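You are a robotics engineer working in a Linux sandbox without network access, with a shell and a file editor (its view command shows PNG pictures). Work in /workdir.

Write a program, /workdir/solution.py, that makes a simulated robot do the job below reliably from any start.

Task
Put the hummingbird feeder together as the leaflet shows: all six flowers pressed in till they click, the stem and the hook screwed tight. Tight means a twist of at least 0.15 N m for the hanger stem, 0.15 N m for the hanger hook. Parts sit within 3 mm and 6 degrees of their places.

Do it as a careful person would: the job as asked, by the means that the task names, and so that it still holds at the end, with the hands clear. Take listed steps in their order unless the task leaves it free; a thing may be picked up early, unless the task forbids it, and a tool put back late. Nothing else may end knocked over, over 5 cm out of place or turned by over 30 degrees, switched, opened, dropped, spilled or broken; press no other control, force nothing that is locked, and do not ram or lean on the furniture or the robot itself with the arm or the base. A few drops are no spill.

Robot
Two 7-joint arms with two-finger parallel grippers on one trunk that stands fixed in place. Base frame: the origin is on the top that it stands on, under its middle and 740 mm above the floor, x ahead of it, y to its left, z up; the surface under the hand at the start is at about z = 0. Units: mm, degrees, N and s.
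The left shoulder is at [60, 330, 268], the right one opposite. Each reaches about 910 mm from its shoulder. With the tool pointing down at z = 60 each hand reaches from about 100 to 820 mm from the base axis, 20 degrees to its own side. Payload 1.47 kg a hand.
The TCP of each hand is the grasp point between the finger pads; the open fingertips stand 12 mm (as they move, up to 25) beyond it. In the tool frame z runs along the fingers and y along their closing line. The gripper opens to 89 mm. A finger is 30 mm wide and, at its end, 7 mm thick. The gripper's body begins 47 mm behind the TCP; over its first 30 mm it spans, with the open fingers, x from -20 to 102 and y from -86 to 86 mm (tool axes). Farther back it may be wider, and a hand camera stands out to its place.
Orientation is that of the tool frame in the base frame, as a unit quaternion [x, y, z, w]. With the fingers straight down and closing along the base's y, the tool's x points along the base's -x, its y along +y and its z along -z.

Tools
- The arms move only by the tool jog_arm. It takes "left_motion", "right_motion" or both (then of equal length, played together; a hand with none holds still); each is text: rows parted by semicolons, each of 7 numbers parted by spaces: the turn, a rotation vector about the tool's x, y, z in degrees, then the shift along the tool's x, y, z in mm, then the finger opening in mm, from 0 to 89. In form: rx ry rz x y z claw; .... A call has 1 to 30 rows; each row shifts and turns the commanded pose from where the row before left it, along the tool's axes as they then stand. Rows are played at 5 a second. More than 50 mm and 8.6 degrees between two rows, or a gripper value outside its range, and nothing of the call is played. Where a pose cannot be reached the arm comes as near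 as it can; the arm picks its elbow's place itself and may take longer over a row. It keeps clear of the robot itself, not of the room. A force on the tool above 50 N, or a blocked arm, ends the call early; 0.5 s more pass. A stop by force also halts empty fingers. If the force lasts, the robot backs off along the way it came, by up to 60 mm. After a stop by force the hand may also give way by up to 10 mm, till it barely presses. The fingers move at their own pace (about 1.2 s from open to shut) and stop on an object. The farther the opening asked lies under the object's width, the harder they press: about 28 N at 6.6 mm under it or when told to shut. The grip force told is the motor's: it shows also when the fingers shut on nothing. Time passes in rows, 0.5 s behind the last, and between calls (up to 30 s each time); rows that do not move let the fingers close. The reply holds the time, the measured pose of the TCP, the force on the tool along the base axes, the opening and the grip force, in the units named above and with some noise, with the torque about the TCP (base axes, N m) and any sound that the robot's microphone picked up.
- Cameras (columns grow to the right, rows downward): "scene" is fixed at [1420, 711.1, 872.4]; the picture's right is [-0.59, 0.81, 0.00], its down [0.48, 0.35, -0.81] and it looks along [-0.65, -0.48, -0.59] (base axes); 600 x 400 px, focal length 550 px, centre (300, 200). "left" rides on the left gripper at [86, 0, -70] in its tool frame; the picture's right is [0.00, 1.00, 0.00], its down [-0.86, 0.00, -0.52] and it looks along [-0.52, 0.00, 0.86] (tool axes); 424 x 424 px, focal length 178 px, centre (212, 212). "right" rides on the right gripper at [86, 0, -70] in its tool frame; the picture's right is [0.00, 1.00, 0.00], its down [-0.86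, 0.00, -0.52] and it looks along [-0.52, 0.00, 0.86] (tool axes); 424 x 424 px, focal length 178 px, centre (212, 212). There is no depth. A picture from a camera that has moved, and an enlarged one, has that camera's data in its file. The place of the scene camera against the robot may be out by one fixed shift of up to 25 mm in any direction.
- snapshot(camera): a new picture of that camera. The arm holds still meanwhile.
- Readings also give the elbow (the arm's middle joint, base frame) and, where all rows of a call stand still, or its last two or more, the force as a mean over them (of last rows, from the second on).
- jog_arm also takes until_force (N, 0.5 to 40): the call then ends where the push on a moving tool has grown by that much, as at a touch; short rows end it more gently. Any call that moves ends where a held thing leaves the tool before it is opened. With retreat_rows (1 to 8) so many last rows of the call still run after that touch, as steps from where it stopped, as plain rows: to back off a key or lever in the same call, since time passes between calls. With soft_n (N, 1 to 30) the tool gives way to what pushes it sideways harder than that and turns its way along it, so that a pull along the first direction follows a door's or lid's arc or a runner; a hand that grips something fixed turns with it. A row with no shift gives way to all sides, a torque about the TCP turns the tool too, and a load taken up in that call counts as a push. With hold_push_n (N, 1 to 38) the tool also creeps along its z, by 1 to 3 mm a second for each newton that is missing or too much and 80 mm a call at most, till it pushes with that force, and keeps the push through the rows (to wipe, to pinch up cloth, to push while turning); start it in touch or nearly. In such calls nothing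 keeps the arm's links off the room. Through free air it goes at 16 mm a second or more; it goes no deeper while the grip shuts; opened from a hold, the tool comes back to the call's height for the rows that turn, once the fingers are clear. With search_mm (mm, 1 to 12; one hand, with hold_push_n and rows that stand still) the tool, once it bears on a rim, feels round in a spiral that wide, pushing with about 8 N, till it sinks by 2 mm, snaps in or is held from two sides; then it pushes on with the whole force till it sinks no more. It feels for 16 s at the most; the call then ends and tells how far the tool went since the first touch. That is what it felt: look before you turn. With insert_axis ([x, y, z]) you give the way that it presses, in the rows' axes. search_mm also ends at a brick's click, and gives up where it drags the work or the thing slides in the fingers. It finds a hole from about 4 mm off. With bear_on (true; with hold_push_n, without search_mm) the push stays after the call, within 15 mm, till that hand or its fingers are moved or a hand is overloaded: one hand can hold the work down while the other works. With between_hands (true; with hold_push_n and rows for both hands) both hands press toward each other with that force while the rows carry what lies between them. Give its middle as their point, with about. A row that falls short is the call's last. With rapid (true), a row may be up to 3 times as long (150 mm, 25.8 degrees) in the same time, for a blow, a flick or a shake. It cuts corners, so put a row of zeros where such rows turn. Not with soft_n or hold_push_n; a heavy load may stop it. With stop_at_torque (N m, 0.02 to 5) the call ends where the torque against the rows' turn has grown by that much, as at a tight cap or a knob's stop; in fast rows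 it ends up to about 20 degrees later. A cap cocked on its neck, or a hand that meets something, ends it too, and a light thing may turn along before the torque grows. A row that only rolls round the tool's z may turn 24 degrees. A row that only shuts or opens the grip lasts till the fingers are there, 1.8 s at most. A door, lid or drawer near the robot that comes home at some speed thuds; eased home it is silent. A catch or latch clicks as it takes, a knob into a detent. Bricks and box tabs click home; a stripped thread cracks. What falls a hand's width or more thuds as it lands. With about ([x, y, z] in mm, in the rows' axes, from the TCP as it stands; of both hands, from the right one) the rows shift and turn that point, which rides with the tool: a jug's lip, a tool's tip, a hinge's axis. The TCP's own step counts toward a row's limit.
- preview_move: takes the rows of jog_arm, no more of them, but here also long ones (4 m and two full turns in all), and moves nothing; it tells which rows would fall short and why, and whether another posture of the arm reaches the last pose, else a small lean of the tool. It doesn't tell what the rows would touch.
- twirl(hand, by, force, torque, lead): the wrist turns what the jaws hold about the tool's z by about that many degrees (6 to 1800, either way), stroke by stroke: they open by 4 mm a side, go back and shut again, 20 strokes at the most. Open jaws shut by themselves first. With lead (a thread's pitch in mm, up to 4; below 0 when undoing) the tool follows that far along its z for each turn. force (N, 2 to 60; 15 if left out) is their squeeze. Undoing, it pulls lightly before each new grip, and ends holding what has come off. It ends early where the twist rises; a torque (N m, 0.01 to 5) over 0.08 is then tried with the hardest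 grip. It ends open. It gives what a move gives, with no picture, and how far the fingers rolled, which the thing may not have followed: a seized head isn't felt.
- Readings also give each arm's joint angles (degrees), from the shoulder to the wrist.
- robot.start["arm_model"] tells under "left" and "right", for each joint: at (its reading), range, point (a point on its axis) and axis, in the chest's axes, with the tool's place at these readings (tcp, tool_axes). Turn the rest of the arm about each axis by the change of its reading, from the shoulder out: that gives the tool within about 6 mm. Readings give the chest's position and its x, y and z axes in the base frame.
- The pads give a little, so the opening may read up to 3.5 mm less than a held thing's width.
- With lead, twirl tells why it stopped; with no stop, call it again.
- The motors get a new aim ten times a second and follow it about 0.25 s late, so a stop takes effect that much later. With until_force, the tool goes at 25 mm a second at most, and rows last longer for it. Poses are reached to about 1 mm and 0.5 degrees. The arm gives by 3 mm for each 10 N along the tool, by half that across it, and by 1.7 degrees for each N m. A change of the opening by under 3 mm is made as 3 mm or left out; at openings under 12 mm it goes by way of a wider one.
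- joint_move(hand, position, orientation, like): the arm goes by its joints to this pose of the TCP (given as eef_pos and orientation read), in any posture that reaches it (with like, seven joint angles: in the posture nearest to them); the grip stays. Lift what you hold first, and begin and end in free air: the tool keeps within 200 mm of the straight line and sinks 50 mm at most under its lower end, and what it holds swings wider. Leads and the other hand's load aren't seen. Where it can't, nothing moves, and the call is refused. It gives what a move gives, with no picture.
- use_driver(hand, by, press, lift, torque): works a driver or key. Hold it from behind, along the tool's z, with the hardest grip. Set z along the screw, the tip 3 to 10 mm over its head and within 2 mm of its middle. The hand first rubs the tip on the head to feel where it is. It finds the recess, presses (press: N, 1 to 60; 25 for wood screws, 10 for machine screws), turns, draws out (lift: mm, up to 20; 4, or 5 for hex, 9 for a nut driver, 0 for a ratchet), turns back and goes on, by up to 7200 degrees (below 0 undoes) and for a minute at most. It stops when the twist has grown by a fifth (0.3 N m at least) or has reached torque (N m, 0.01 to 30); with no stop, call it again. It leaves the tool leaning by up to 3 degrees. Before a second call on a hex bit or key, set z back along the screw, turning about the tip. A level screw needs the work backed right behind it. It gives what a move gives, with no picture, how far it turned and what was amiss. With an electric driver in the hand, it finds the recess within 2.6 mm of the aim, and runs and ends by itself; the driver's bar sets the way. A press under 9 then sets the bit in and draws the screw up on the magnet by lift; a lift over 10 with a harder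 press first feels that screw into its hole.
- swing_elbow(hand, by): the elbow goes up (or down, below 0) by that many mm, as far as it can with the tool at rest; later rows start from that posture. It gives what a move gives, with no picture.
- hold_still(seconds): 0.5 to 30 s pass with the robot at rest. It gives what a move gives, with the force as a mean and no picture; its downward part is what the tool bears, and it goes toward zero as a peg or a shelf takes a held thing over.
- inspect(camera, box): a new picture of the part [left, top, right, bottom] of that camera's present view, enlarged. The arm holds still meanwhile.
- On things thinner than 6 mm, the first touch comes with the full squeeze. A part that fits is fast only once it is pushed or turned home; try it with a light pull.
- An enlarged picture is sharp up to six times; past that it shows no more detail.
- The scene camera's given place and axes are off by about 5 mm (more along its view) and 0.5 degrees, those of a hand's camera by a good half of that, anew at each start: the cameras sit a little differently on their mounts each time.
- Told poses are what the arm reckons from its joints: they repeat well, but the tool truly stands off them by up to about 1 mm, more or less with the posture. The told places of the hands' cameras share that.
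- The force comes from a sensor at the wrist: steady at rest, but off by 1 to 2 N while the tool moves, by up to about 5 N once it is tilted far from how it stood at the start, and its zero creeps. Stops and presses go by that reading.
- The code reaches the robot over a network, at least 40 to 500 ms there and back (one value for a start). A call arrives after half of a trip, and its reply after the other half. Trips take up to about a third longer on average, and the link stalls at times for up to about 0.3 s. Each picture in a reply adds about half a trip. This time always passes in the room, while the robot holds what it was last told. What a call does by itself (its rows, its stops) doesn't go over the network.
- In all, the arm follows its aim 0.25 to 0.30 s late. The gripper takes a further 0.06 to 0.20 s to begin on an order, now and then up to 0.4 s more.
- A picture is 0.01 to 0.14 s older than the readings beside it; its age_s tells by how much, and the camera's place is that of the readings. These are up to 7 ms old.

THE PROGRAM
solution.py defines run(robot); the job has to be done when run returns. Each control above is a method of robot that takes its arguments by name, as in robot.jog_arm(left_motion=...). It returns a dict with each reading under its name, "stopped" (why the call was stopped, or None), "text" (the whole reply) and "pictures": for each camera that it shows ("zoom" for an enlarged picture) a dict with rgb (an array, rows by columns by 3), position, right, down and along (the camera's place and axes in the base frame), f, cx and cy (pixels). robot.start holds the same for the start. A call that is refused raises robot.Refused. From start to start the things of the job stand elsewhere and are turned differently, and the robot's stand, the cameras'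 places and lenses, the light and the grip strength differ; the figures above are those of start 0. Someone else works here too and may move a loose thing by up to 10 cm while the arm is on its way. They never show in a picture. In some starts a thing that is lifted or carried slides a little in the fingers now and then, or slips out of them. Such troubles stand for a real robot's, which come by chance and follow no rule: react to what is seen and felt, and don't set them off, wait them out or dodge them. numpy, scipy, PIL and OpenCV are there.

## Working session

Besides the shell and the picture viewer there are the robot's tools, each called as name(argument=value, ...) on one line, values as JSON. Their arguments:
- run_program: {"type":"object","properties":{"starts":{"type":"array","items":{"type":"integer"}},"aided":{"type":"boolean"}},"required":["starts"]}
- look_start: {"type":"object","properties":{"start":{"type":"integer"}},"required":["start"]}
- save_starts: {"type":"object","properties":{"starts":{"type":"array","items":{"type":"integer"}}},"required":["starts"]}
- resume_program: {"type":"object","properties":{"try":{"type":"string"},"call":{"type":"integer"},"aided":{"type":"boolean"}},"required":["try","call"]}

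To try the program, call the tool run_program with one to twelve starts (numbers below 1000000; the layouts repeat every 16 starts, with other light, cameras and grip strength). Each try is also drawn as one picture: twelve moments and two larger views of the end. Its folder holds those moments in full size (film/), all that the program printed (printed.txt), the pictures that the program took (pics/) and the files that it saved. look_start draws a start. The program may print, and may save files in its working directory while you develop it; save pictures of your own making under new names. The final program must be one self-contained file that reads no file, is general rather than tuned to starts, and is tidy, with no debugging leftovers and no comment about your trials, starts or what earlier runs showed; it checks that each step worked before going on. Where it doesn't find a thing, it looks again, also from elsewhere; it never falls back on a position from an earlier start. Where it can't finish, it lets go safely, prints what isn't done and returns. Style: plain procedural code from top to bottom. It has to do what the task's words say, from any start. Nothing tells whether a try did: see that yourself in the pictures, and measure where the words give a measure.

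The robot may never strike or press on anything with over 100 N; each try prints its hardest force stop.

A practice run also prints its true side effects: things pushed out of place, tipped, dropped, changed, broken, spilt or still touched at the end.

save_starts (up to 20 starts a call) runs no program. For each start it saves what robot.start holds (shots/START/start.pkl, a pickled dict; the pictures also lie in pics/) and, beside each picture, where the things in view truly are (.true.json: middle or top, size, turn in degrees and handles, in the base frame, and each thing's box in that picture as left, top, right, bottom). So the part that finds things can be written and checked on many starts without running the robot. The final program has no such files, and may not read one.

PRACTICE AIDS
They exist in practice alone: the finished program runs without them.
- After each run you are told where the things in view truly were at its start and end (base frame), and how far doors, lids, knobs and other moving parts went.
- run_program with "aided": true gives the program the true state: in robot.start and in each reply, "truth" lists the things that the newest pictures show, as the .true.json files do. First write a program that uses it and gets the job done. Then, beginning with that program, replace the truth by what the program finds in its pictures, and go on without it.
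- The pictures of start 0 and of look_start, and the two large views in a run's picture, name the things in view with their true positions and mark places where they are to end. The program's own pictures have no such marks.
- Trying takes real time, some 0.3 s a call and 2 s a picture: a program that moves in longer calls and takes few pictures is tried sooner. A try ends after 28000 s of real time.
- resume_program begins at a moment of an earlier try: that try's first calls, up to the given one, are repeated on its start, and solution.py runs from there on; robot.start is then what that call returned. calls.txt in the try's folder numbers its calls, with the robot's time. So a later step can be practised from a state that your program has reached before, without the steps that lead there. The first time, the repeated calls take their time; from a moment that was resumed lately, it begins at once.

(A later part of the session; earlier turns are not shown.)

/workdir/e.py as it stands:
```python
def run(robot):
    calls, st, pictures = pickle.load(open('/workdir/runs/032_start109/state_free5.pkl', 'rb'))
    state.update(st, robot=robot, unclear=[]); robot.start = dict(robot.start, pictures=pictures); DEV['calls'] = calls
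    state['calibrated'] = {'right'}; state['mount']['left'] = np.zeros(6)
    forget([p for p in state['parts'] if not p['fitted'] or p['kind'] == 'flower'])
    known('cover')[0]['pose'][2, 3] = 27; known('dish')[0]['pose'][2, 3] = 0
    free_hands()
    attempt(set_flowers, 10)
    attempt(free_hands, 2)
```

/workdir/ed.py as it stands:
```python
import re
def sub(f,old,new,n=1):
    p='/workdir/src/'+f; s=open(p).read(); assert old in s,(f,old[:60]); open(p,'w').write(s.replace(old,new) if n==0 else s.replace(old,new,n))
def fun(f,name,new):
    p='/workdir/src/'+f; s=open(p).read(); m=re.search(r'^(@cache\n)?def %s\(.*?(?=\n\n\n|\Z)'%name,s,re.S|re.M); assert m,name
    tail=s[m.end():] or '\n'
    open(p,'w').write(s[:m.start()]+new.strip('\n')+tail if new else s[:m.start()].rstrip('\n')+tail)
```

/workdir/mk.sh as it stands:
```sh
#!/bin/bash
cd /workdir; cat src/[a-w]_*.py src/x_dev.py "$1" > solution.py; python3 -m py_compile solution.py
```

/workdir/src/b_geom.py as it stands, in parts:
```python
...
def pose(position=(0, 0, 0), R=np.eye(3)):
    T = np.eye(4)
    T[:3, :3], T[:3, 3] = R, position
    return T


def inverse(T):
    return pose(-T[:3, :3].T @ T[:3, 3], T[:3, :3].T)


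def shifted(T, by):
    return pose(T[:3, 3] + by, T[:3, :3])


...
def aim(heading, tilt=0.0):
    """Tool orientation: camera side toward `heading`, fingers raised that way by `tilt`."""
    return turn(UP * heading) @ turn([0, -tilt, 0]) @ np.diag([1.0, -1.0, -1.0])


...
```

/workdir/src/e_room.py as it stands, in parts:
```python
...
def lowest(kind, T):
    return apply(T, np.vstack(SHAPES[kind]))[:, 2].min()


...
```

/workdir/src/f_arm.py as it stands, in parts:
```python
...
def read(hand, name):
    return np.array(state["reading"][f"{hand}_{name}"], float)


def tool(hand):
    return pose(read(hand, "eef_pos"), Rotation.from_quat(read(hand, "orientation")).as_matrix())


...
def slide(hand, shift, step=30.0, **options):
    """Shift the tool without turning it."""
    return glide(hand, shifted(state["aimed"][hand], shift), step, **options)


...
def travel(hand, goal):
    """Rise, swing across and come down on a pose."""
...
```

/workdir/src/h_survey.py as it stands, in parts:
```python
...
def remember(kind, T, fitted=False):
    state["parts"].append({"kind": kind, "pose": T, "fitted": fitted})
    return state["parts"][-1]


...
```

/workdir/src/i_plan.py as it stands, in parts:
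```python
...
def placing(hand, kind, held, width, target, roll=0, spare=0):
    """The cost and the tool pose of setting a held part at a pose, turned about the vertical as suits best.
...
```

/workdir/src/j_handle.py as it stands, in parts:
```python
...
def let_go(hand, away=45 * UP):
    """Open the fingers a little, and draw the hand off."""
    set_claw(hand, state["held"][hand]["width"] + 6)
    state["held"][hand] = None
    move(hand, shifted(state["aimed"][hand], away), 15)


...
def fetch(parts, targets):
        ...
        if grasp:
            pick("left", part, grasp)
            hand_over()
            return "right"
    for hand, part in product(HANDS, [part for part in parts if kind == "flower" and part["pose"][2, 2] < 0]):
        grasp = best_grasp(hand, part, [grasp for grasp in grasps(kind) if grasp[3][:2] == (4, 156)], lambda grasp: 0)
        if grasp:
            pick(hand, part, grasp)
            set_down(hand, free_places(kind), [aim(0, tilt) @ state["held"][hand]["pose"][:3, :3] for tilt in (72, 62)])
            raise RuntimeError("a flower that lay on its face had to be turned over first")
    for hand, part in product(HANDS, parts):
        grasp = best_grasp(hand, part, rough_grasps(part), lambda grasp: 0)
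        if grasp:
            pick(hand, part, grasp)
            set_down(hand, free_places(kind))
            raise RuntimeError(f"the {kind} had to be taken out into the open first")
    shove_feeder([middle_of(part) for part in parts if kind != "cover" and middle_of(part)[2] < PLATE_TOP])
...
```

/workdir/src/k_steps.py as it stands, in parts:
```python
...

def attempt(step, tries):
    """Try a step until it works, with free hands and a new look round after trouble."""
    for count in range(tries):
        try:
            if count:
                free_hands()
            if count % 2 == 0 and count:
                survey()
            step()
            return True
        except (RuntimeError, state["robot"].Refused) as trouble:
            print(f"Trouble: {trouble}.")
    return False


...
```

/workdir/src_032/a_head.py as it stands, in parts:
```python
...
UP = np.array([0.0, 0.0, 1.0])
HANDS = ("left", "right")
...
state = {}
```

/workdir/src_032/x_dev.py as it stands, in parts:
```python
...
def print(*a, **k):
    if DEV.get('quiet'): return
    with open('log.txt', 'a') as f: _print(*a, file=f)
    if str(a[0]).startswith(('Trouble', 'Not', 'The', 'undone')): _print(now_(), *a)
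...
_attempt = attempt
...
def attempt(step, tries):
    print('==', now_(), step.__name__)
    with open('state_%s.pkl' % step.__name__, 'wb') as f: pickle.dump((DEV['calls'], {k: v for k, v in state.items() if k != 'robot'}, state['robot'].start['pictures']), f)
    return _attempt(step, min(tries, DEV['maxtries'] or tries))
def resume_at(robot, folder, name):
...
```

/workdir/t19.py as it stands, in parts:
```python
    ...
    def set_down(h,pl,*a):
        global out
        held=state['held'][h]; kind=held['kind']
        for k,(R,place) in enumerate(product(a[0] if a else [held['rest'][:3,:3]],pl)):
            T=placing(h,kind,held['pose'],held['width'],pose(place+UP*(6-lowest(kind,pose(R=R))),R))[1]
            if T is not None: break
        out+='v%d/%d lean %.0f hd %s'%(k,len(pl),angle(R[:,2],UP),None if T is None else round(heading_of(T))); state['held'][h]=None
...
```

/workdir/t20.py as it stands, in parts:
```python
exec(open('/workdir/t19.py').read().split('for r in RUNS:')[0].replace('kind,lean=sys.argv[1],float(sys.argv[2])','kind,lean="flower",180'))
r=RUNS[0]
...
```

```bash
cd /workdir && cat runs/034_start109/log.txt | cut -c1-190 | sed -n 14,200p
```

```text
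   [c490 t973] lower [ 542.5 -159.8   39.7] depth 4.7 hd -45 tl 24 
   [c497 t982] locate left d013 cover [594.9, -156.3, 27.2] tilt 0.0 agree 0.98 moved [ 0.  0. -0.] TRUE d=[ 0.9 -0.3 -4.1] tilt 0 
   [c497 t982] open_holes open 2 filled 4 
   [c508 t1003] pick left (4, 156, 0, 3) w 8.7 hd -8 tl 24 d016 flower [435.0, 151.2, 32.2] tilt 180.0 agree 0.88 moved [ 0.7  0.2 -0. ] 
     stop [c512 t1016] stopped in row 8 (left force [428.7 168.5  37.3] F [0.1, -1.0, 1.2] Tz 0.12
   [c514 t1019] set_down  
Trouble: a flower that lay on its face had to be turned over first.
    [c514 t1019] free_hands 2
   [c520 t1031] locate left d017 cover [594.4, -156.6, 27.2] tilt 0.0 agree 0.99 moved [ 0. -0.  0.] TRUE d=[ 0.4 -0.6 -4. ] tilt 0 
   [c520 t1031] open_holes open 2 filled 4 
   [c527 t1044] examine d020 flower [430.1, 153.4, 22.9] tilt 88.9 agree 0.92 TRUE d=[ 1.1 -1.4 -0.9] tilt 90 
   [c535 t1061] pick left None w 22.8 hd 20 tl 0 d021 flower [430.0, 153.6, 22.9] tilt 89.0 agree 0.95 moved [-0.1  0.3  0. ] 
     stop [c539 t1070] stopped in row 8 (left force [431.1 139.7  39.8] F [-0.1, -0.5, 0.4] Tz 0.02
   [c541 t1073] set_down  
Trouble: the flower had to be taken out into the open first.
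    [c541 t1073] free_hands 3
   [c554 t1098] survey {'board': ([568.0, 164.0], -1), 'leaflet': ([354.0, -174.0], 0)}[('dish', [600.0, -148.0]), ('cover', [601.0, -149.0]), ('stem', [498.0, 78.0]), ('hook', [527.0, 169.0
   [c559 t1109] locate left d022 cover [593.4, -157.7, 27.2] tilt 0.0 agree 0.98 moved [ 0. -0. -0.] TRUE d=[-0.6 -1.7 -4.1] tilt 0 
   [c559 t1109] open_holes open 2 filled 4 
   [c566 t1121] examine d025 flower [433.7, 155.6, 12.6] tilt 58.5 agree 0.92 TRUE d=[ 0.2 -1.1 -0.4] tilt 58 
   [c574 t1139] pick left (19, 60, -8, 3) w 28.9 hd -100 tl 2 d026 flower [434.3, 155.2, 12.6] tilt 58.4 agree 0.91 moved [ 0.6 -0.4 -0. ] 
   [c580 t1150] measure_held d027 flower agree 0.87 shift(tool) [-0.2 -0.6 -0.2] axis change 0.7 w 28.9 TRUE d=[ 2.  -0.3  0.9] tilt 1 
   [c583 t1156] lower [ 566.3 -111.6   39.7] depth 5.9 hd -15 tl 59 
   [c590 t1167] locate left d028 cover [594.6, -156.8, 27.2] tilt 0.0 agree 0.98 moved [ 0.  0. -0.] TRUE d=[ 0.6 -0.8 -4.1] tilt 0 
   [c590 t1167] open_holes open 1 filled 5 
   [c613 t1210] examine NOTHING at [ 582.  -182.4   22. ] d035 
   [c620 t1221] examine d037 hook [526.4, 169.4, 20.0] tilt 100.6 agree 0.76 TRUE d=[-0.5  0.8 -2.8] tilt 101 
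Trouble: no loose flower is to be seen.
    [c620 t1221] free_hands 4
   [c625 t1231] locate left d038 cover [593.6, -158.9, 27.2] tilt 0.0 agree 0.98 moved [-0. -0. -0.] TRUE d=[-0.4 -2.9 -4.1] tilt 0 
   [c625 t1231] open_holes open 1 filled 5 
   [c648 t1276] examine NOTHING at [ 580.4 -177.3   22. ] d045 
   [c655 t1288] examine d047 hook [526.0, 169.2, 19.6] tilt 100.4 agree 0.77 TRUE d=[-0.9  0.5 -3.1] tilt 101 
Trouble: no loose flower is to be seen.
    [c655 t1288] free_hands 5
   [c667 t1313] survey {'board': ([568.0, 162.0], -1), 'leaflet': ([356.0, -174.0], 0)}[('dish', [599.0, -148.0]), ('cover', [600.0, -149.0]), ('stem', [498.0, 78.0]), ('moat', [726.0, 85.0]
   [c672 t1323] locate left d048 cover [594.5, -157.0, 27.2] tilt 0.0 agree 0.98 moved [ 0. -0. -0.] TRUE d=[ 0.5 -1.  -4.1] tilt 0 
   [c672 t1323] open_holes open 1 filled 5 
   [c700 t1380] examine d057 hook [527.2, 169.7, 21.7] tilt 100.9 agree 0.75 TRUE d=[ 0.1  1.1 -1.3] tilt 101 
Trouble: no loose flower is to be seen.
    [c700 t1380] free_hands 6
   [c705 t1391] locate left d058 cover [593.0, -157.0, 27.2] tilt 0.0 agree 0.98 moved [-0. -0. -0.] TRUE d=[-1. -1. -4.] tilt 0 
   [c705 t1391] open_holes open 1 filled 5 
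   [c733 t1446] examine d067 hook [525.7, 169.5, 19.4] tilt 100.6 agree 0.77 TRUE d=[-1.   0.9 -3.4] tilt 101 
Trouble: no loose flower is to be seen.
    [c733 t1446] free_hands 7
   [c745 t1472] survey {'board': ([568.0, 162.0], -1), 'leaflet': ([354.0, -174.0], 0)}[('dish', [599.0, -148.0]), ('cover', [599.0, -149.0]), ('stem', [498.0, 78.0]), ('moat', [726.0, 85.0]
   [c750 t1482] locate left d068 cover [593.4, -156.8, 27.2] tilt 0.0 agree 0.95 moved [-0.1 -0.1 -0. ] TRUE d=[-0.6 -0.8 -3.9] tilt 0 
   [c754 t1490] examine d070 flower [570.9, -205.2, 32.7] tilt 0.7 agree 0.90 TRUE d=[ 0.8 -1.4  0.3] tilt 0 
   [c758 t1499] examine d071 flower [539.9, -159.4, 32.3] tilt 2.6 agree 0.90 TRUE d=[-0.6 -0.7 -0.2] tilt 0 
   [c758 t1499] open_holes open 1 filled 3 
   [c769 t1522] pick left (19, 24, -8, 3) w 27.7 hd -38 tl 21 d073 flower [541.1, -159.3, 32.3] tilt 2.6 agree 0.95 moved [1.2 0.1 0. ] 
   [c773 t1529] measure_held d074 flower agree 0.82 shift(tool) [-0.4 -0.6 -0.3] axis change 0.3 w 27.7 TRUE d=[ 0.4 -0.1  0.5] tilt 3 
     stop [c776 t1535] stopped in row 5 (left force [ 624.9 -201.7   80.5] F [0.3, -0.8, 0.1] Tz 0.06
   [c776 t1535] lower [ 625.1 -201.7   40. ] depth 1.5 hd -45 tl 24 
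   [c779 t1540] lower [ 626.3 -201.7   40. ] depth 6.0 hd -45 tl 24 
   [c786 t1548] locate left d075 cover [597.8, -155.0, 27.2] tilt 0.1 agree 0.91 moved [-0.1  0.1 -0. ] TRUE d=[ 1.8  2.  -3.4] tilt 0 
   [c790 t1557] examine d077 flower [619.9, -108.7, 32.9] tilt 2.2 agree 0.90 TRUE d=[1.3 0.2 0.4] tilt 0 
   [c794 t1566] examine d078 flower [571.9, -206.3, 32.6] tilt 0.4 agree 0.90 TRUE d=[-0.1 -1.3  0.2] tilt 0 
   [c798 t1575] examine d079 flower [565.0, -112.5, 32.3] tilt 2.4 agree 0.90 TRUE d=[-0.6 -0.6 -0.2] tilt 0 
   [c798 t1575] open_holes open 0 filled 1 
Trouble: no hole of the cover is seen open.
    [c798 t1575] free_hands 8
   [c812 t1597] locate FAILED d080 agree 0.00
Trouble: the cover is not to be seen clearly.
    [c812 t1597] free_hands 9
   [c824 t1621] survey {'board': ([568.0, 162.0], -1), 'leaflet': ([354.0, -174.0], 0)}[('dish', [-2918180660954147.0, -3187377008494446.0]), ('cover', [600.0, -151.0]), ('stem', [498.0, 78.
Trouble: the left hand cannot look there.
    [c825 t1625] free_hands 10
Trouble: the left hand cannot look there.
== [c827 t1630] free_hands
    [c827 t1630] free_hands 11
```

View /workdir/runs/034_start109/film.png

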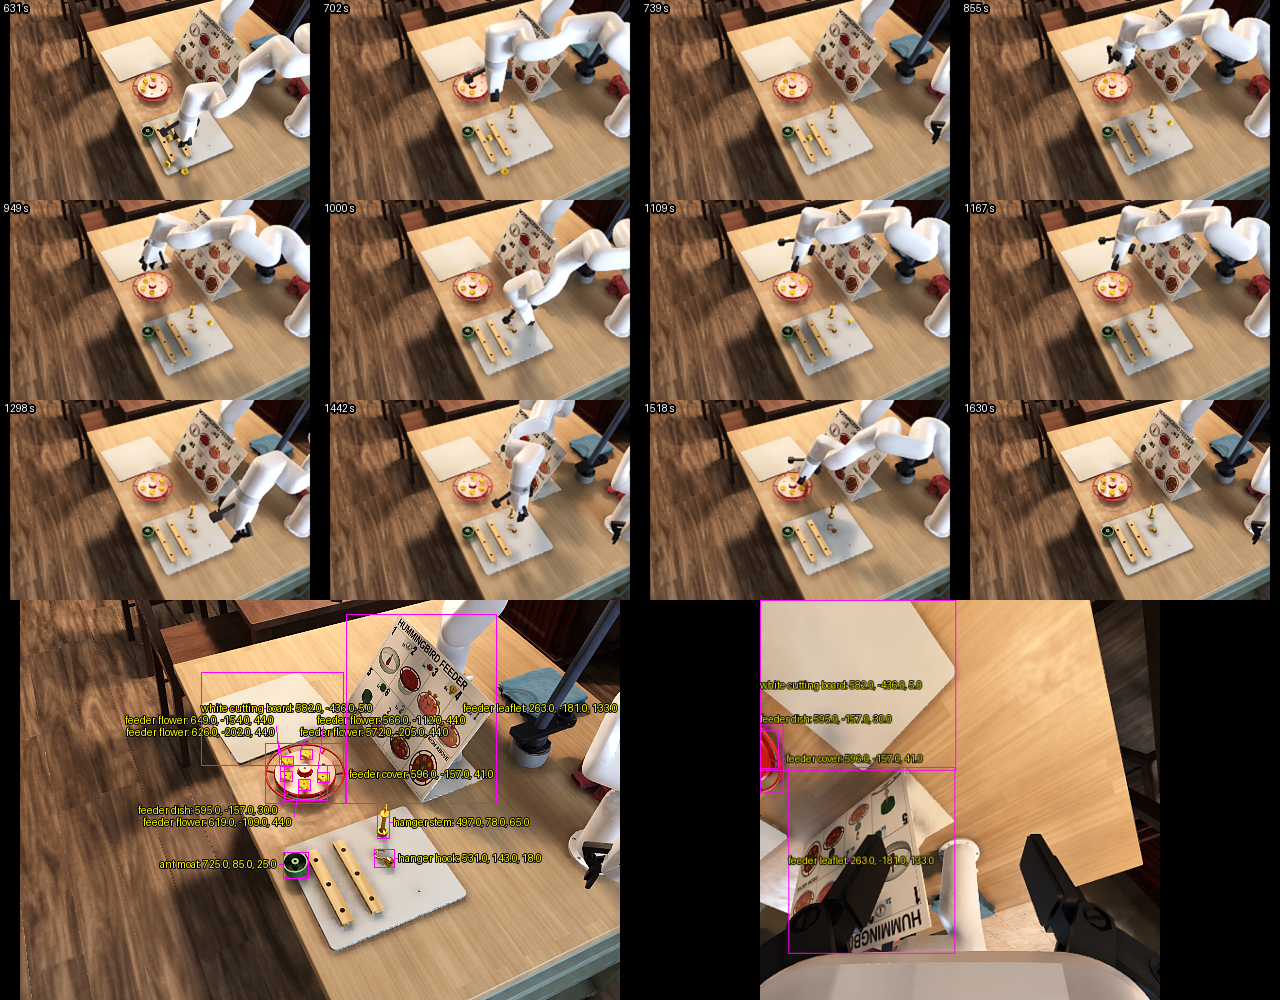

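```bash
cd /workdir && cat runs/034_start109/log.txt | cut -c1-190 | sed -n 1,14p; python3 - <<'E'
from ed import *
fun('h_survey.py','relocate','''
def relocate(part, T):
    """Note a part's new pose; what is fitted to it goes along."""
    change = T @ inverse(part["pose"])
    for other in state["parts"]:
        if other["fitted"] and part["fitted"]:
            other["pose"] = change @ other["pose"]
    part["pose"] = T
''')
E
grep -c "locate\|calibrate" runs/032_start*/log.txt
```

```text
    [c424 t837] free_hands 1
== [c426 t841] set_flowers
   [c430 t846] locate left d001 cover [594.3, -155.7, 27.0] tilt 0.1 agree 0.92 moved [-0. -0.  0.] TRUE d=[-1.7 -0.6 -4.2] tilt 0 
   [c439 t866] calibrate left [-3.24, 1.61, 8.58, 0.09, -0.1, 0.33] d002 cover [596.2, -155.9, 27.2] tilt 0.0 agree 0.89 moved [ 0.6 -0.4  0.2] 
   [c444 t873] locate left d003 cover [596.5, -155.5, 27.2] tilt 0.0 agree 0.99 moved [0. 0. 0.] TRUE d=[ 0.5 -0.5 -4. ] tilt 0 
   [c452 t890] examine d005 flower [625.7, -203.2, 39.3] tilt 37.6 agree 0.75 TRUE d=[ 0.2 -0.1  1.5] tilt 40 cpu 6
   [c452 t890] open_holes open 2 filled 3 cpu 7
   [c459 t905] examine d007 stem [498.3, 77.6, 8.6] tilt 0.3 agree 0.80 TRUE d=[ 1.4 -0.1 -1.2] tilt 0 
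   [c463 t914] examine d008 flower [434.3, 151.0, 32.2] tilt 180.0 agree 0.91 TRUE d=[ 0.3 -0.  -1.3] tilt 180 
   [c471 t932] examine d009 hook [526.6, 169.2, 21.7] tilt 100.0 agree 0.73 TRUE d=[-0.   0.6 -0.9] tilt 101 
   [c475 t941] examine d010 moat [726.3, 85.1, 8.6] tilt 2.4 agree 0.97 TRUE d=[ 0.7 -0.2 -1.5] tilt 0 
   [c483 t959] pick left (19, 24, 0, 3) w 28.9 hd 105 tl 17 d011 flower [623.9, -201.8, 39.2] tilt 37.6 agree 0.96 moved [-1.8  1.4 -0.1] 
   [c487 t967] measure_held d012 flower agree 0.93 shift(tool) [ 0.4 -0.4  0.4] axis change 0.6 w 28.9 TRUE d=[ 2.4 -0.9  2.8] tilt 6 
   [c490 t973] lower [ 542.5 -159.8   39.7] depth 4.7 hd -45 tl 24 
runs/032_start100/log.txt:11
runs/032_start101/log.txt:22
runs/032_start102/log.txt:23
runs/032_start103/log.txt:26
runs/032_start104/log.txt:21
runs/032_start106/log.txt:23
runs/032_start107/log.txt:26
runs/032_start108/log.txt:21
runs/032_start109/log.txt:15
runs/032_start110/log.txt:27
runs/032_start97/log.txt:21
runs/032_start98/log.txt:21
```

```bash
cd /workdir && python3 - <<'E'
from ed import *
fun('j_handle.py','set_down','''
def set_down(hand, places, rest=None):
    """Put a held part down on the first of some places that will do, lying as it lay or turned as `rest`."""
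    held = state["held"][hand]
    kind, R = held["kind"], (held["rest"] if rest is None else rest)[:3, :3]
    for place in places:
        T = placing(hand, kind, held["pose"], held["width"], pose(place + UP * (6 - lowest(kind, pose(R=R))), R))[1]
        if T is not None:
            travel(hand, shifted(T, 15 * UP))
            slide(hand, -26 * UP, 4, until_force=3)
            if kind == "cover":
                remember(kind, tool(hand) @ held["pose"])
            return let_go(hand)
    raise RuntimeError(f"there is no room to put the {kind} down")
''')
sub('j_handle.py','''[aim(0, tilt) @ state["held"][hand]["pose"][:3, :3] for tilt in (72, 62)])''','''pose(R=aim(0, 63)) @ state["held"][hand]["pose"])''')
sub('k_steps.py','''def attempt(step, tries):''','''def lower_and_let_go():
    """The last resort for a part that no place was found for: straight down until it rests, then off."""
    for hand in filter(holds, HANDS):
        slide(hand, -tool(hand)[2, 3] * UP, 5, until_force=3)
        let_go(hand, 100 * UP)


def attempt(step, tries):''')
sub('k_steps.py','except (RuntimeError, state["robot"].Refused) as trouble:','except Exception as trouble:')
sub('k_steps.py','''    attempt(free_hands, 2)
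''','''    if not attempt(free_hands, 2):
        attempt(lower_and_let_go, 1)
''')
sub('x_dev.py','''    return _attempt(step,''','''    def wrapped():
        try: step()
        except RuntimeError: raise
        except Exception: print('The crash', traceback.format_exc()); raise
    return _attempt(wrapped,''')
s=open('/workdir/t19.py').read()
s=s.replace("product(a[0] if a else [held['rest'][:3,:3]],pl)","product([(a[0] if a else held['rest'])[:3,:3]],pl)")
open('/workdir/t19.py','w').write(s)
E
echo "DEV['maxtries']=8" > e.py; ./mk.sh e.py; rm -rf src_035; cp -r src src_035
```

```text
(no output)
```

run_program(starts=[112,115,116,121,125,126,127,111,113,114,117,120], aided=true)

```text
start 112: the program ran to its end; ended at 1005 s after 552 calls; force stops 0; side effects: none; picture: runs/035_start112/film.png
truly, at the start (base frame, mm): feeder dish middle [552.0, -6.0, 30.0], turned 171.0 degrees; feeder cover middle [634.0, -293.0, 24.0], turned 106.0 degrees; ant moat middle [480.0, 296.0, 25.0], turned 151.0 degrees; feeder flower middle [600.0, 166.0, 22.0], turned 27.0 degrees; feeder flower middle [569.0, 440.0, 22.0], turned 137.0 degrees; feeder flower middle [364.0, 298.0, 22.0], turned 148.0 degrees; feeder flower middle [365.0, 194.0, 19.0], turned 84.0 degrees; feeder flower middle [446.0, 147.0, 9.0], turned -106.0 degrees; feeder flower middle [664.0, 431.0, 22.0], turned 134.0 degrees; hanger stem middle [450.0, 220.0, 65.0], turned 90.0 degrees; hanger hook middle [690.0, 279.0, 12.0], turned -108.0 degrees; feeder leaflet middle [202.0, 8.0, 133.0], turned 81.0 degrees; white peg board middle [520.0, 305.0, 12.0], turned 90.0 degrees
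truly, at the end (base frame, mm): feeder dish middle [563.0, 15.0, 30.0], turned 150.0 degrees; feeder cover middle [563.0, 15.0, 41.0], turned 115.0 degrees; ant moat middle [563.0, 15.0, 144.0], turned 107.0 degrees; feeder flower middle [586.0, -34.0, 43.0], turned -5.0 degrees; feeder flower middle [594.0, 59.0, 43.0], turned 84.0 degrees; feeder flower middle [532.0, -29.0, 43.0], turned 93.0 degrees; feeder flower middle [541.0, 64.0, 43.0], turned 147.0 degrees; feeder flower middle [617.0, 10.0, 43.0], turned -121.0 degrees; feeder flower middle [509.0, 20.0, 43.0], turned 64.0 degrees; hanger stem middle [563.0, 15.0, 109.0], turned 172.0 degrees; hanger hook middle [563.0, 15.0, 186.0], turned 164.0 degrees; white cutting board middle [537.0, -344.0, 5.0], turned 95.0 degrees; white peg board middle [520.0, 305.0, 12.0], turned 90.0 degrees
[c262 t449] Trouble: the flower had to be taken out into the open first.
[c552 t1005] The feeder is put together.

start 115: the program ran to its end; ended at 663 s after 405 calls; force stops 0; side effects: none; picture: runs/035_start115/film.png
truly, at the start (base frame, mm): feeder dish middle [640.0, -144.0, 30.0], turned -128.0 degrees; feeder cover middle [620.0, -444.0, 24.0], turned 68.0 degrees; ant moat middle [722.0, 264.0, 25.0], turned 147.0 degrees; feeder flower middle [685.0, 361.0, 9.0], turned 53.0 degrees; feeder flower middle [701.0, 91.0, 22.0], turned 177.0 degrees; feeder flower middle [581.0, 293.0, 19.0], turned 80.0 degrees; feeder flower middle [565.0, 37.0, 9.0], turned 86.0 degrees; feeder flower middle [391.0, 227.0, 9.0], turned 46.0 degrees; feeder flower middle [430.0, 95.0, 22.0], turned -28.0 degrees; hanger stem middle [500.0, 120.0, 65.0], turned 90.0 degrees; hanger hook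 middle [644.0, 165.0, 18.0], turned 171.0 degrees; feeder leaflet middle [246.0, -152.0, 133.0], turned 90.0 degrees; white peg board middle [570.0, 205.0, 12.0], turned 90.0 degrees
truly, at the end (base frame, mm): feeder dish middle [653.0, -135.0, 30.0], turned -140.0 degrees; feeder cover middle [653.0, -135.0, 41.0], turned 78.0 degrees; ant moat middle [653.0, -135.0, 144.0], turned 105.0 degrees; feeder flower middle [613.0, -99.0, 43.0], turned -22.0 degrees; feeder flower middle [642.0, -188.0, 43.0], turned 135.0 degrees; feeder flower middle [602.0, -152.0, 43.0], turned -154.0 degrees; feeder flower middle [693.0, -172.0, 43.0], turned 125.0 degrees; feeder flower middle [664.0, -83.0, 43.0], turned -78.0 degrees; feeder flower middle [704.0, -119.0, 43.0], turned -40.0 degrees; hanger stem middle [653.0, -135.0, 109.0], turned -175.0 degrees; hanger hook middle [644.0, 165.0, 18.0], turned 171.0 degrees; white cutting board middle [566.0, -434.0, 5.0], turned 87.0 degrees; white peg board middle [570.0, 205.0, 12.0], turned 90.0 degrees; feeder leaflet middle [246.0, -152.0, 133.0], turned 90.0 degrees
[c405 t663] Trouble: the left arm has no free way.
[c405 t663] Trouble: the left arm has no free way.
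[c405 t663] Trouble: the left arm has no free way.
[c405 t663] Trouble: the left arm has no free way.
[c405 t663] Trouble: the left arm has no free way.
[c405 t663] Trouble: the left arm has no free way.
[c405 t663] Trouble: the left arm has no free way.
[c405 t663] Trouble: the left arm has no free way.
[c405 t663] Trouble: the left arm has no free way.
[c405 t663] Trouble: the left arm has no free way.
[c405 t663] Not done: screw the hook tight.

start 116: the program ran to its end; ended at 935 s after 499 calls; force stops 0; side effects: none; picture: runs/035_start116/film.png
truly, at the start (base frame, mm): feeder dish middle [623.0, -178.0, 30.0], turned 109.0 degrees; feeder cover middle [548.0, -421.0, 24.0], turned -81.0 degrees; ant moat middle [569.0, 168.0, 25.0], turned -2.0 degrees; feeder flower middle [445.0, 169.0, 22.0], turned -53.0 degrees; feeder flower middle [575.0, 69.0, 22.0], turned 83.0 degrees; feeder flower middle [622.0, 268.0, 27.0], turned -65.0 degrees; feeder flower middle [566.0, 278.0, 22.0], turned -175.0 degrees; feeder flower middle [485.0, 276.0, 22.0], turned 148.0 degrees; feeder flower middle [455.0, 220.0, 22.0], turned 3.0 degrees; hanger stem middle [512.0, 112.0, 65.0], turned 90.0 degrees; hanger hook middle [639.0, 78.0, 18.0], turned -76.0 degrees; feeder leaflet middle [257.0, -168.0, 133.0], turned 79.0 degrees; white peg board middle [581.0, 197.0, 12.0], turned 90.0 degrees; white cutting board middle [575.0, -458.0, 5.0], turned 89.0 degrees
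truly, at the end (base frame, mm): feeder cover middle [638.0, -171.0, 41.0], turned -92.0 degrees; ant moat middle [639.0, -171.0, 144.0], turned -60.0 degrees; feeder flower middle [684.0, -199.0, 43.0], turned -87.0 degrees; feeder flower middle [636.0, -225.0, 43.0], turned -64.0 degrees; feeder flower middle [686.0, -145.0, 43.0], turned -131.0 degrees; feeder flower middle [592.0, -142.0, 43.0], turned 114.0 degrees; feeder flower middle [640.0, -117.0, 43.0], turned 85.0 degrees; feeder flower middle [591.0, -196.0, 43.0], turned -74.0 degrees; hanger stem middle [639.0, -171.0, 109.0], turned 149.0 degrees; hanger hook middle [638.0, -171.0, 186.0], turned 129.0 degrees; white cutting board middle [575.0, -458.0, 5.0], turned 89.0 degrees; feeder leaflet middle [257.0, -168.0, 133.0], turned 79.0 degrees
[c499 t935] The feeder is put together.

start 121: the program ran to its end; ended at 880 s after 499 calls; force stops 0; side effects: none; picture: runs/035_start121/film.png
truly, at the start (base frame, mm): feeder dish middle [588.0, -141.0, 30.0], turned 0.0 degrees; feeder cover middle [608.0, -365.0, 24.0], turned -71.0 degrees; ant moat middle [488.0, 142.0, 25.0], turned 70.0 degrees; feeder flower middle [420.0, 139.0, 22.0], turned -15.0 degrees; feeder flower middle [749.0, 137.0, 9.0], turned -56.0 degrees; feeder flower middle [555.0, 161.0, 19.0], turned 132.0 degrees; feeder flower middle [448.0, 28.0, 22.0], turned -71.0 degrees; feeder flower middle [413.0, 191.0, 22.0], turned 64.0 degrees; feeder flower middle [658.0, 227.0, 22.0], turned 62.0 degrees; hanger stem middle [500.0, 20.0, 65.0], turned 90.0 degrees; hanger hook middle [490.0, 246.0, 12.0], turned -52.0 degrees; feeder leaflet middle [259.0, -148.0, 133.0], turned 92.0 degrees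; white peg board middle [570.0, 105.0, 12.0], turned 90.0 degrees
truly, at the end (base frame, mm): feeder dish middle [599.0, -134.0, 30.0], turned -20.0 degrees; feeder cover middle [599.0, -135.0, 41.0], turned -79.0 degrees; ant moat middle [599.0, -134.0, 144.0], turned 57.0 degrees; feeder flower middle [640.0, -100.0, 43.0], turned -29.0 degrees; feeder flower middle [558.0, -170.0, 43.0], turned -114.0 degrees; feeder flower middle [650.0, -153.0, 43.0], turned -144.0 degrees; feeder flower middle [609.0, -188.0, 43.0], turned -74.0 degrees; feeder flower middle [589.0, -82.0, 43.0], turned 10.0 degrees; feeder flower middle [548.0, -117.0, 43.0], turned 43.0 degrees; hanger stem middle [599.0, -134.0, 109.0], turned -177.0 degrees; hanger hook middle [598.0, -134.0, 186.0], turned 143.0 degrees; white cutting board middle [568.0, -476.0, 5.0], turned 93.0 degrees; feeder leaflet middle [259.0, -148.0, 133.0], turned 92.0 degrees
[c499 t880] The feeder is put together.

start 125: the program ran to its end; ended at 855 s after 504 calls; force stops 0; side effects: none; picture: runs/035_start125/film.png
truly, at the start (base frame, mm): feeder dish middle [594.0, -154.0, 30.0], turned 51.0 degrees; feeder cover middle [609.0, -408.0, 24.0], turned 163.0 degrees; ant moat middle [725.0, 85.0, 25.0], turned -96.0 degrees; feeder flower middle [431.0, 129.0, 22.0], turned 32.0 degrees; feeder flower middle [439.0, 47.0, 22.0], turned 15.0 degrees; feeder flower middle [707.0, 261.0, 19.0], turned 112.0 degrees; feeder flower middle [638.0, 215.0, 22.0], turned -152.0 degrees; feeder flower middle [561.0, 48.0, 22.0], turned 24.0 degrees; feeder flower middle [654.0, 312.0, 9.0], turned 145.0 degrees; hanger stem middle [497.0, 78.0, 65.0], turned 89.0 degrees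; hanger hook middle [531.0, 143.0, 18.0], turned 11.0 degrees; feeder leaflet middle [263.0, -181.0, 133.0], turned 91.0 degrees; white cutting board middle [582.0, -436.0, 5.0], turned 95.0 degrees
truly, at the end (base frame, mm): feeder dish middle [611.0, -145.0, 30.0], turned 26.0 degrees; feeder cover middle [611.0, -145.0, 41.0], turned 156.0 degrees; ant moat middle [611.0, -145.0, 144.0], turned -130.0 degrees; feeder flower middle [568.0, -177.0, 43.0], turned -5.0 degrees; feeder flower middle [661.0, -167.0, 43.0], turned -7.0 degrees; feeder flower middle [562.0, -123.0, 43.0], turned -5.0 degrees; feeder flower middle [655.0, -113.0, 43.0], turned 139.0 degrees; feeder flower middle [617.0, -199.0, 43.0], turned 99.0 degrees; feeder flower middle [606.0, -91.0, 43.0], turned 49.0 degrees; hanger stem middle [611.0, -145.0, 109.0], turned 172.0 degrees; hanger hook middle [611.0, -145.0, 186.0], turned 145.0 degrees; white cutting board middle [582.0, -436.0, 5.0], turned 95.0 degrees; feeder leaflet middle [263.0, -181.0, 133.0], turned 91.0 degrees
[c504 t855] The feeder is put together.

start 126: the program ran to its end; ended at 899 s after 535 calls; force stops 0; side effects: none; picture: runs/035_start126/film.png
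truly, at the start (base frame, mm): feeder dish middle [604.0, -134.0, 30.0], turned -19.0 degrees; feeder cover middle [591.0, -427.0, 24.0], turned -139.0 degrees; ant moat middle [413.0, 294.0, 25.0], turned -109.0 degrees; feeder flower middle [731.0, 239.0, 22.0], turned 14.0 degrees; feeder flower middle [580.0, 63.0, 19.0], turned -89.0 degrees; feeder flower middle [648.0, 190.0, 19.0], turned 26.0 degrees; feeder flower middle [449.0, -13.0, 9.0], turned 169.0 degrees; feeder flower middle [758.0, 176.0, 9.0], turned 61.0 degrees; feeder flower middle [676.0, 275.0, 22.0], turned 166.0 degrees; hanger stem middle [500.0, 70.0, 65.0], turned 90.0 degrees; hanger hook middle [509.0, 289.0, 15.0], turned 158.0 degrees; feeder leaflet middle [250.0, -211.0, 133.0], turned 100.0 degrees; white peg board middle [570.0, 155.0, 12.0], turned 90.0 degrees
truly, at the end (base frame, mm): feeder dish middle [620.0, -120.0, 30.0], turned -45.0 degrees; feeder cover middle [620.0, -119.0, 41.0], turned -145.0 degrees; ant moat middle [619.0, -120.0, 144.0], turned -161.0 degrees; feeder flower middle [575.0, -150.0, 43.0], turned -35.0 degrees; feeder flower middle [669.0, -142.0, 43.0], turned -2.0 degrees; feeder flower middle [664.0, -89.0, 43.0], turned 45.0 degrees; feeder flower middle [624.0, -173.0, 43.0], turned -139.0 degrees; feeder flower middle [616.0, -65.0, 43.0], turned -82.0 degrees; feeder flower middle [571.0, -96.0, 43.0], turned -179.0 degrees; hanger stem middle [620.0, -120.0, 109.0], turned 173.0 degrees; hanger hook middle [619.0, -120.0, 186.0], turned 145.0 degrees; feeder leaflet middle [250.0, -211.0, 133.0], turned 100.0 degrees; white cutting board middle [591.0, -397.0, 5.0], turned 92.0 degrees
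[c256 t401] Trouble: the flower had to be taken out into the open first.
[c535 t899] The feeder is put together.

start 127: the program ran to its end; ended at 880 s after 544 calls; force stops 0; side effects: none; picture: runs/035_start127/film.png
truly, at the start (base frame, mm): feeder dish middle [533.0, -186.0, 30.0], turned -14.0 degrees; feeder cover middle [681.0, -499.0, 24.0], turned -81.0 degrees; ant moat middle [712.0, 307.0, 22.0], turned -71.0 degrees; feeder flower middle [449.0, 95.0, 22.0], turned -47.0 degrees; feeder flower middle [600.0, 27.0, 22.0], turned -106.0 degrees; feeder flower middle [700.0, 43.0, 19.0], turned -38.0 degrees; feeder flower middle [494.0, 180.0, 22.0], turned 15.0 degrees; feeder flower middle [468.0, 311.0, 9.0], turned 7.0 degrees; feeder flower middle [514.0, 128.0, 22.0], turned 100.0 degrees; hanger stem middle [500.0, 70.0, 65.0], turned 90.0 degrees; hanger hook middle [714.0, 188.0, 18.0], turned 10.0 degrees; feeder leaflet middle [253.0, -197.0, 133.0], turned 84.0 degrees; white peg board middle [570.0, 155.0, 12.0], turned 90.0 degrees; white cutting board middle [583.0, -481.0, 5.0], turned 92.0 degrees
truly, at the end (base frame, mm): feeder dish middle [543.0, -185.0, 30.0], turned -55.0 degrees; feeder cover middle [543.0, -184.0, 41.0], turned -86.0 degrees; ant moat middle [543.0, -185.0, 144.0], turned 138.0 degrees; feeder flower middle [592.0, -208.0, 43.0], turned -113.0 degrees; feeder flower middle [547.0, -238.0, 43.0], turned -122.0 degrees; feeder flower middle [499.0, -215.0, 43.0], turned -115.0 degrees; feeder flower middle [588.0, -154.0, 43.0], turned -34.0 degrees; feeder flower middle [539.0, -130.0, 43.0], turned -173.0 degrees; feeder flower middle [495.0, -161.0, 43.0], turned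 48.0 degrees; hanger stem middle [543.0, -185.0, 109.0], turned 165.0 degrees; hanger hook middle [543.0, -185.0, 186.0], turned 122.0 degrees; white cutting board middle [583.0, -481.0, 5.0], turned 92.0 degrees; feeder leaflet middle [253.0, -197.0, 133.0], turned 84.0 degrees
[c431 t669] Trouble: the hook had to be taken out into the open first.
[c544 t880] The feeder is put together.

start 111: the program ran to its end; ended at 1084 s after 609 calls; force stops 0; side effects: none; picture: runs/035_start111/film.png
truly, at the start (base frame, mm): feeder dish middle [533.0, -186.0, 30.0], turned -14.0 degrees; feeder cover middle [681.0, -499.0, 24.0], turned -81.0 degrees; ant moat middle [712.0, 307.0, 22.0], turned -71.0 degrees; feeder flower middle [449.0, 95.0, 22.0], turned -47.0 degrees; feeder flower middle [600.0, 27.0, 22.0], turned -106.0 degrees; feeder flower middle [700.0, 43.0, 19.0], turned -38.0 degrees; feeder flower middle [494.0, 180.0, 22.0], turned 15.0 degrees; feeder flower middle [468.0, 311.0, 9.0], turned 7.0 degrees; feeder flower middle [514.0, 128.0, 22.0], turned 100.0 degrees; hanger stem middle [500.0, 70.0, 65.0], turned 90.0 degrees; hanger hook middle [714.0, 188.0, 18.0], turned 10.0 degrees; feeder leaflet middle [253.0, -197.0, 133.0], turned 84.0 degrees; white peg board middle [570.0, 155.0, 12.0], turned 90.0 degrees; white cutting board middle [583.0, -481.0, 5.0], turned 92.0 degrees
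truly, at the end (base frame, mm): feeder dish middle [541.0, -176.0, 30.0], turned -41.0 degrees; feeder cover middle [541.0, -177.0, 41.0], turned -71.0 degrees; ant moat middle [541.0, -176.0, 144.0], turned 114.0 degrees; feeder flower middle [594.0, -187.0, 43.0], turned -78.0 degrees; feeder flower middle [559.0, -228.0, 43.0], turned -92.0 degrees; feeder flower middle [506.0, -217.0, 43.0], turned -84.0 degrees; feeder flower middle [577.0, -136.0, 43.0], turned -25.0 degrees; feeder flower middle [524.0, -125.0, 43.0], turned -155.0 degrees; feeder flower middle [488.0, -166.0, 43.0], turned 94.0 degrees; hanger stem middle [541.0, -176.0, 109.0], turned 173.0 degrees; hanger hook middle [541.0, -176.0, 186.0], turned 138.0 degrees; white cutting board middle [583.0, -481.0, 5.0], turned 92.0 degrees; feeder leaflet middle [253.0, -197.0, 133.0], turned 84.0 degrees
[c437 t747] Trouble: the moat does not go into its place.
[c500 t861] Trouble: the hook had to be taken out into the open first.
[c609 t1084] The feeder is put together.

start 113: the program ran to its end; ended at 988 s after 533 calls; force stops 0; side effects: none; picture: runs/035_start113/film.png
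truly, at the start (base frame, mm): feeder dish middle [597.0, -92.0, 30.0], turned -74.0 degrees; feeder cover middle [582.0, -503.0, 24.0], turned -114.0 degrees; ant moat middle [575.0, 50.0, 22.0], turned -79.0 degrees; feeder flower middle [485.0, 77.0, 22.0], turned 67.0 degrees; feeder flower middle [709.0, 161.0, 22.0], turned -134.0 degrees; feeder flower middle [567.0, 274.0, 22.0], turned 147.0 degrees; feeder flower middle [631.0, 312.0, 19.0], turned -179.0 degrees; feeder flower middle [427.0, 225.0, 22.0], turned 122.0 degrees; feeder flower middle [721.0, 275.0, 19.0], turned 67.0 degrees; hanger stem middle [495.0, 122.0, 65.0], turned 85.0 degrees; hanger hook middle [724.0, 52.0, 13.0], turned 21.0 degrees; feeder leaflet middle [256.0, -52.0, 133.0], turned 86.0 degrees; white peg board middle [571.0, 201.0, 12.0], turned 85.0 degrees
truly, at the end (base frame, mm): feeder cover middle [600.0, -85.0, 41.0], turned -165.0 degrees; ant moat middle [599.0, -85.0, 144.0], turned -155.0 degrees; feeder flower middle [547.0, -99.0, 43.0], turned -178.0 degrees; feeder flower middle [585.0, -137.0, 43.0], turned 99.0 degrees; feeder flower middle [638.0, -123.0, 43.0], turned 8.0 degrees; feeder flower middle [652.0, -71.0, 43.0], turned -64.0 degrees; feeder flower middle [562.0, -47.0, 43.0], turned -6.0 degrees; feeder flower middle [614.0, -33.0, 43.0], turned -133.0 degrees; hanger stem middle [599.0, -85.0, 109.0], turned 92.0 degrees; hanger hook middle [600.0, -84.0, 186.0], turned 46.0 degrees; white cutting board middle [577.0, -459.0, 5.0], turned 90.0 degrees
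[c414 t744] Trouble: the hook cannot be handed over.
[c533 t988] The feeder is put together.

start 114: the program ran to its end; ended at 1123 s after 698 calls; force stops 0; side effects: hf hook on the floor; picture: runs/035_start114/film.png
truly, at the start (base frame, mm): feeder dish middle [578.0, -41.0, 30.0], turned -88.0 degrees; feeder cover middle [593.0, -281.0, 24.0], turned 91.0 degrees; ant moat middle [391.0, 405.0, 25.0], turned 26.0 degrees; feeder flower middle [597.0, 200.0, 19.0], turned -96.0 degrees; feeder flower middle [378.0, 232.0, 22.0], turned -54.0 degrees; feeder flower middle [682.0, 378.0, 22.0], turned 163.0 degrees; feeder flower middle [524.0, 197.0, 22.0], turned -164.0 degrees; feeder flower middle [521.0, 283.0, 22.0], turned 103.0 degrees; feeder flower middle [445.0, 298.0, 22.0], turned 102.0 degrees; hanger stem middle [451.0, 214.0, 65.0], turned 89.0 degrees; hanger hook middle [681.0, 441.0, 13.0], turned -109.0 degrees; white peg board middle [522.0, 298.0, 12.0], turned 89.0 degrees; feeder leaflet middle [199.0, 8.0, 133.0], turned 80.0 degrees
truly, at the end (base frame, mm): feeder cover middle [583.0, -36.0, 41.0], turned 92.0 degrees; ant moat middle [583.0, -35.0, 144.0], turned -22.0 degrees; feeder flower middle [581.0, 18.0, 43.0], turned 8.0 degrees; feeder flower middle [538.0, -65.0, 43.0], turned -108.0 degrees; feeder flower middle [535.0, -11.0, 43.0], turned 87.0 degrees; feeder flower middle [585.0, -90.0, 43.0], turned 118.0 degrees; feeder flower middle [631.0, -61.0, 43.0], turned 50.0 degrees; feeder flower middle [629.0, -7.0, 43.0], turned 50.0 degrees; hanger stem middle [583.0, -35.0, 109.0], turned 166.0 degrees; white cutting board middle [525.0, -334.0, 5.0], turned 87.0 degrees;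 white peg board middle [522.0, 298.0, 12.0], turned 89.0 degrees
[c246 t385] Trouble: the flower had to be taken out into the open first.
[c450 t729] Trouble: the hook has slipped out of the left hand.
[c480 t779] Trouble: no loose hook is to be seen.
[c521 t844] Trouble: no loose hook is to be seen.
[c553 t891] Trouble: no loose hook is to be seen.
[c594 t954] Trouble: no loose hook is to be seen.
[c624 t1002] Trouble: no loose hook is to be seen.
[c665 t1071] Trouble: no loose hook is to be seen.
[c697 t1119] Trouble: no loose hook is to be seen.
[c698 t1123] Not done: screw the hook tight.

start 117: the program ran to its end; ended at 1154 s after 666 calls; force stops 0; side effects: none; picture: runs/035_start117/film.png
truly, at the start (base frame, mm): feeder dish middle [489.0, -118.0, 30.0], turned -78.0 degrees; feeder cover middle [431.0, -423.0, 24.0], turned -120.0 degrees; ant moat middle [407.0, 265.0, 25.0], turned 10.0 degrees; feeder flower middle [647.0, 208.0, 9.0], turned -165.0 degrees; feeder flower middle [598.0, 336.0, 22.0], turned -24.0 degrees; feeder flower middle [347.0, 339.0, 22.0], turned 25.0 degrees; feeder flower middle [312.0, 129.0, 22.0], turned -69.0 degrees; feeder flower middle [477.0, 208.0, 22.0], turned 74.0 degrees; feeder flower middle [480.0, 79.0, 22.0], turned -122.0 degrees; hanger stem middle [398.0, 120.0, 65.0], turned 88.0 degrees; hanger hook middle [344.0, 234.0, 18.0], turned 66.0 degrees; feeder leaflet middle [173.0, -25.0, 133.0], turned 88.0 degrees; white peg board middle [471.0, 203.0, 12.0], turned 88.0 degrees
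truly, at the end (base frame, mm): feeder dish middle [496.0, -107.0, 30.0], turned -90.0 degrees; feeder cover middle [496.0, -107.0, 40.0], turned -87.0 degrees; ant moat middle [496.0, -108.0, 144.0], turned 10.0 degrees; feeder flower middle [541.0, -78.0, 43.0], turned 56.0 degrees; feeder flower middle [448.0, -82.0, 43.0], turned -81.0 degrees; feeder flower middle [493.0, -53.0, 43.0], turned 108.0 degrees; feeder flower middle [544.0, -132.0, 43.0], turned -81.0 degrees; feeder flower middle [450.0, -136.0, 43.0], turned 15.0 degrees; feeder flower middle [498.0, -161.0, 43.0], turned -94.0 degrees; hanger stem middle [496.0, -107.0, 109.0], turned 91.0 degrees; hanger hook middle [496.0, -107.0, 186.0], turned 159.0 degrees; white cutting board middle [477.0, -396.0, 5.0], turned 85.0 degrees
[c241 t379] Trouble: the left hand did not get hold of the flower.
[c268 t424] Trouble: a flower that lay on its face had to be turned over first.
[c307 t495] Trouble: the flower had to be taken out into the open first.
[c408 t653] Trouble: the stud is not to be seen in its place.
[c442 t716] Trouble: the stud is not to be seen in its place.
[c666 t1154] The feeder is put together.

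start 120: the program ran to its end; ended at 898 s after 511 calls; force stops 0; side effects: none; picture: runs/035_start120/film.png
truly, at the start (base frame, mm): feeder dish middle [557.0, -72.0, 30.0], turned 28.0 degrees; feeder cover middle [576.0, -442.0, 24.0], turned 86.0 degrees; ant moat middle [620.0, 108.0, 22.0], turned 23.0 degrees; feeder flower middle [537.0, 274.0, 22.0], turned 100.0 degrees; feeder flower middle [398.0, 113.0, 22.0], turned 153.0 degrees; feeder flower middle [525.0, 403.0, 9.0], turned -65.0 degrees; feeder flower middle [443.0, 246.0, 22.0], turned 83.0 degrees; feeder flower middle [423.0, 182.0, 22.0], turned -11.0 degrees; feeder flower middle [687.0, 139.0, 22.0], turned -67.0 degrees; hanger stem middle [469.0, 158.0, 65.0], turned 96.0 degrees; hanger hook middle [387.0, 333.0, 18.0], turned -98.0 degrees; white peg board middle [531.0, 249.0, 12.0], turned 96.0 degrees; feeder leaflet middle [206.0, 57.0, 133.0], turned 86.0 degrees
truly, at the end (base frame, mm): feeder dish middle [568.0, -62.0, 30.0], turned -61.0 degrees; feeder cover middle [568.0, -63.0, 41.0], turned 46.0 degrees; ant moat middle [568.0, -62.0, 144.0], turned 7.0 degrees; feeder flower middle [553.0, -11.0, 43.0], turned -27.0 degrees; feeder flower middle [531.0, -101.0, 43.0], turned 46.0 degrees; feeder flower middle [606.0, -24.0, 43.0], turned 21.0 degrees; feeder flower middle [621.0, -76.0, 43.0], turned -18.0 degrees; feeder flower middle [516.0, -50.0, 43.0], turned -115.0 degrees; feeder flower middle [583.0, -115.0, 43.0], turned -172.0 degrees; hanger stem middle [568.0, -62.0, 109.0], turned 121.0 degrees; hanger hook middle [568.0, -62.0, 186.0], turned 86.0 degrees; white cutting board middle [544.0, -352.0, 5.0], turned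 90.0 degrees; white peg board middle [531.0, 249.0, 12.0], turned 96.0 degrees
[c511 t898] The feeder is put together.
```

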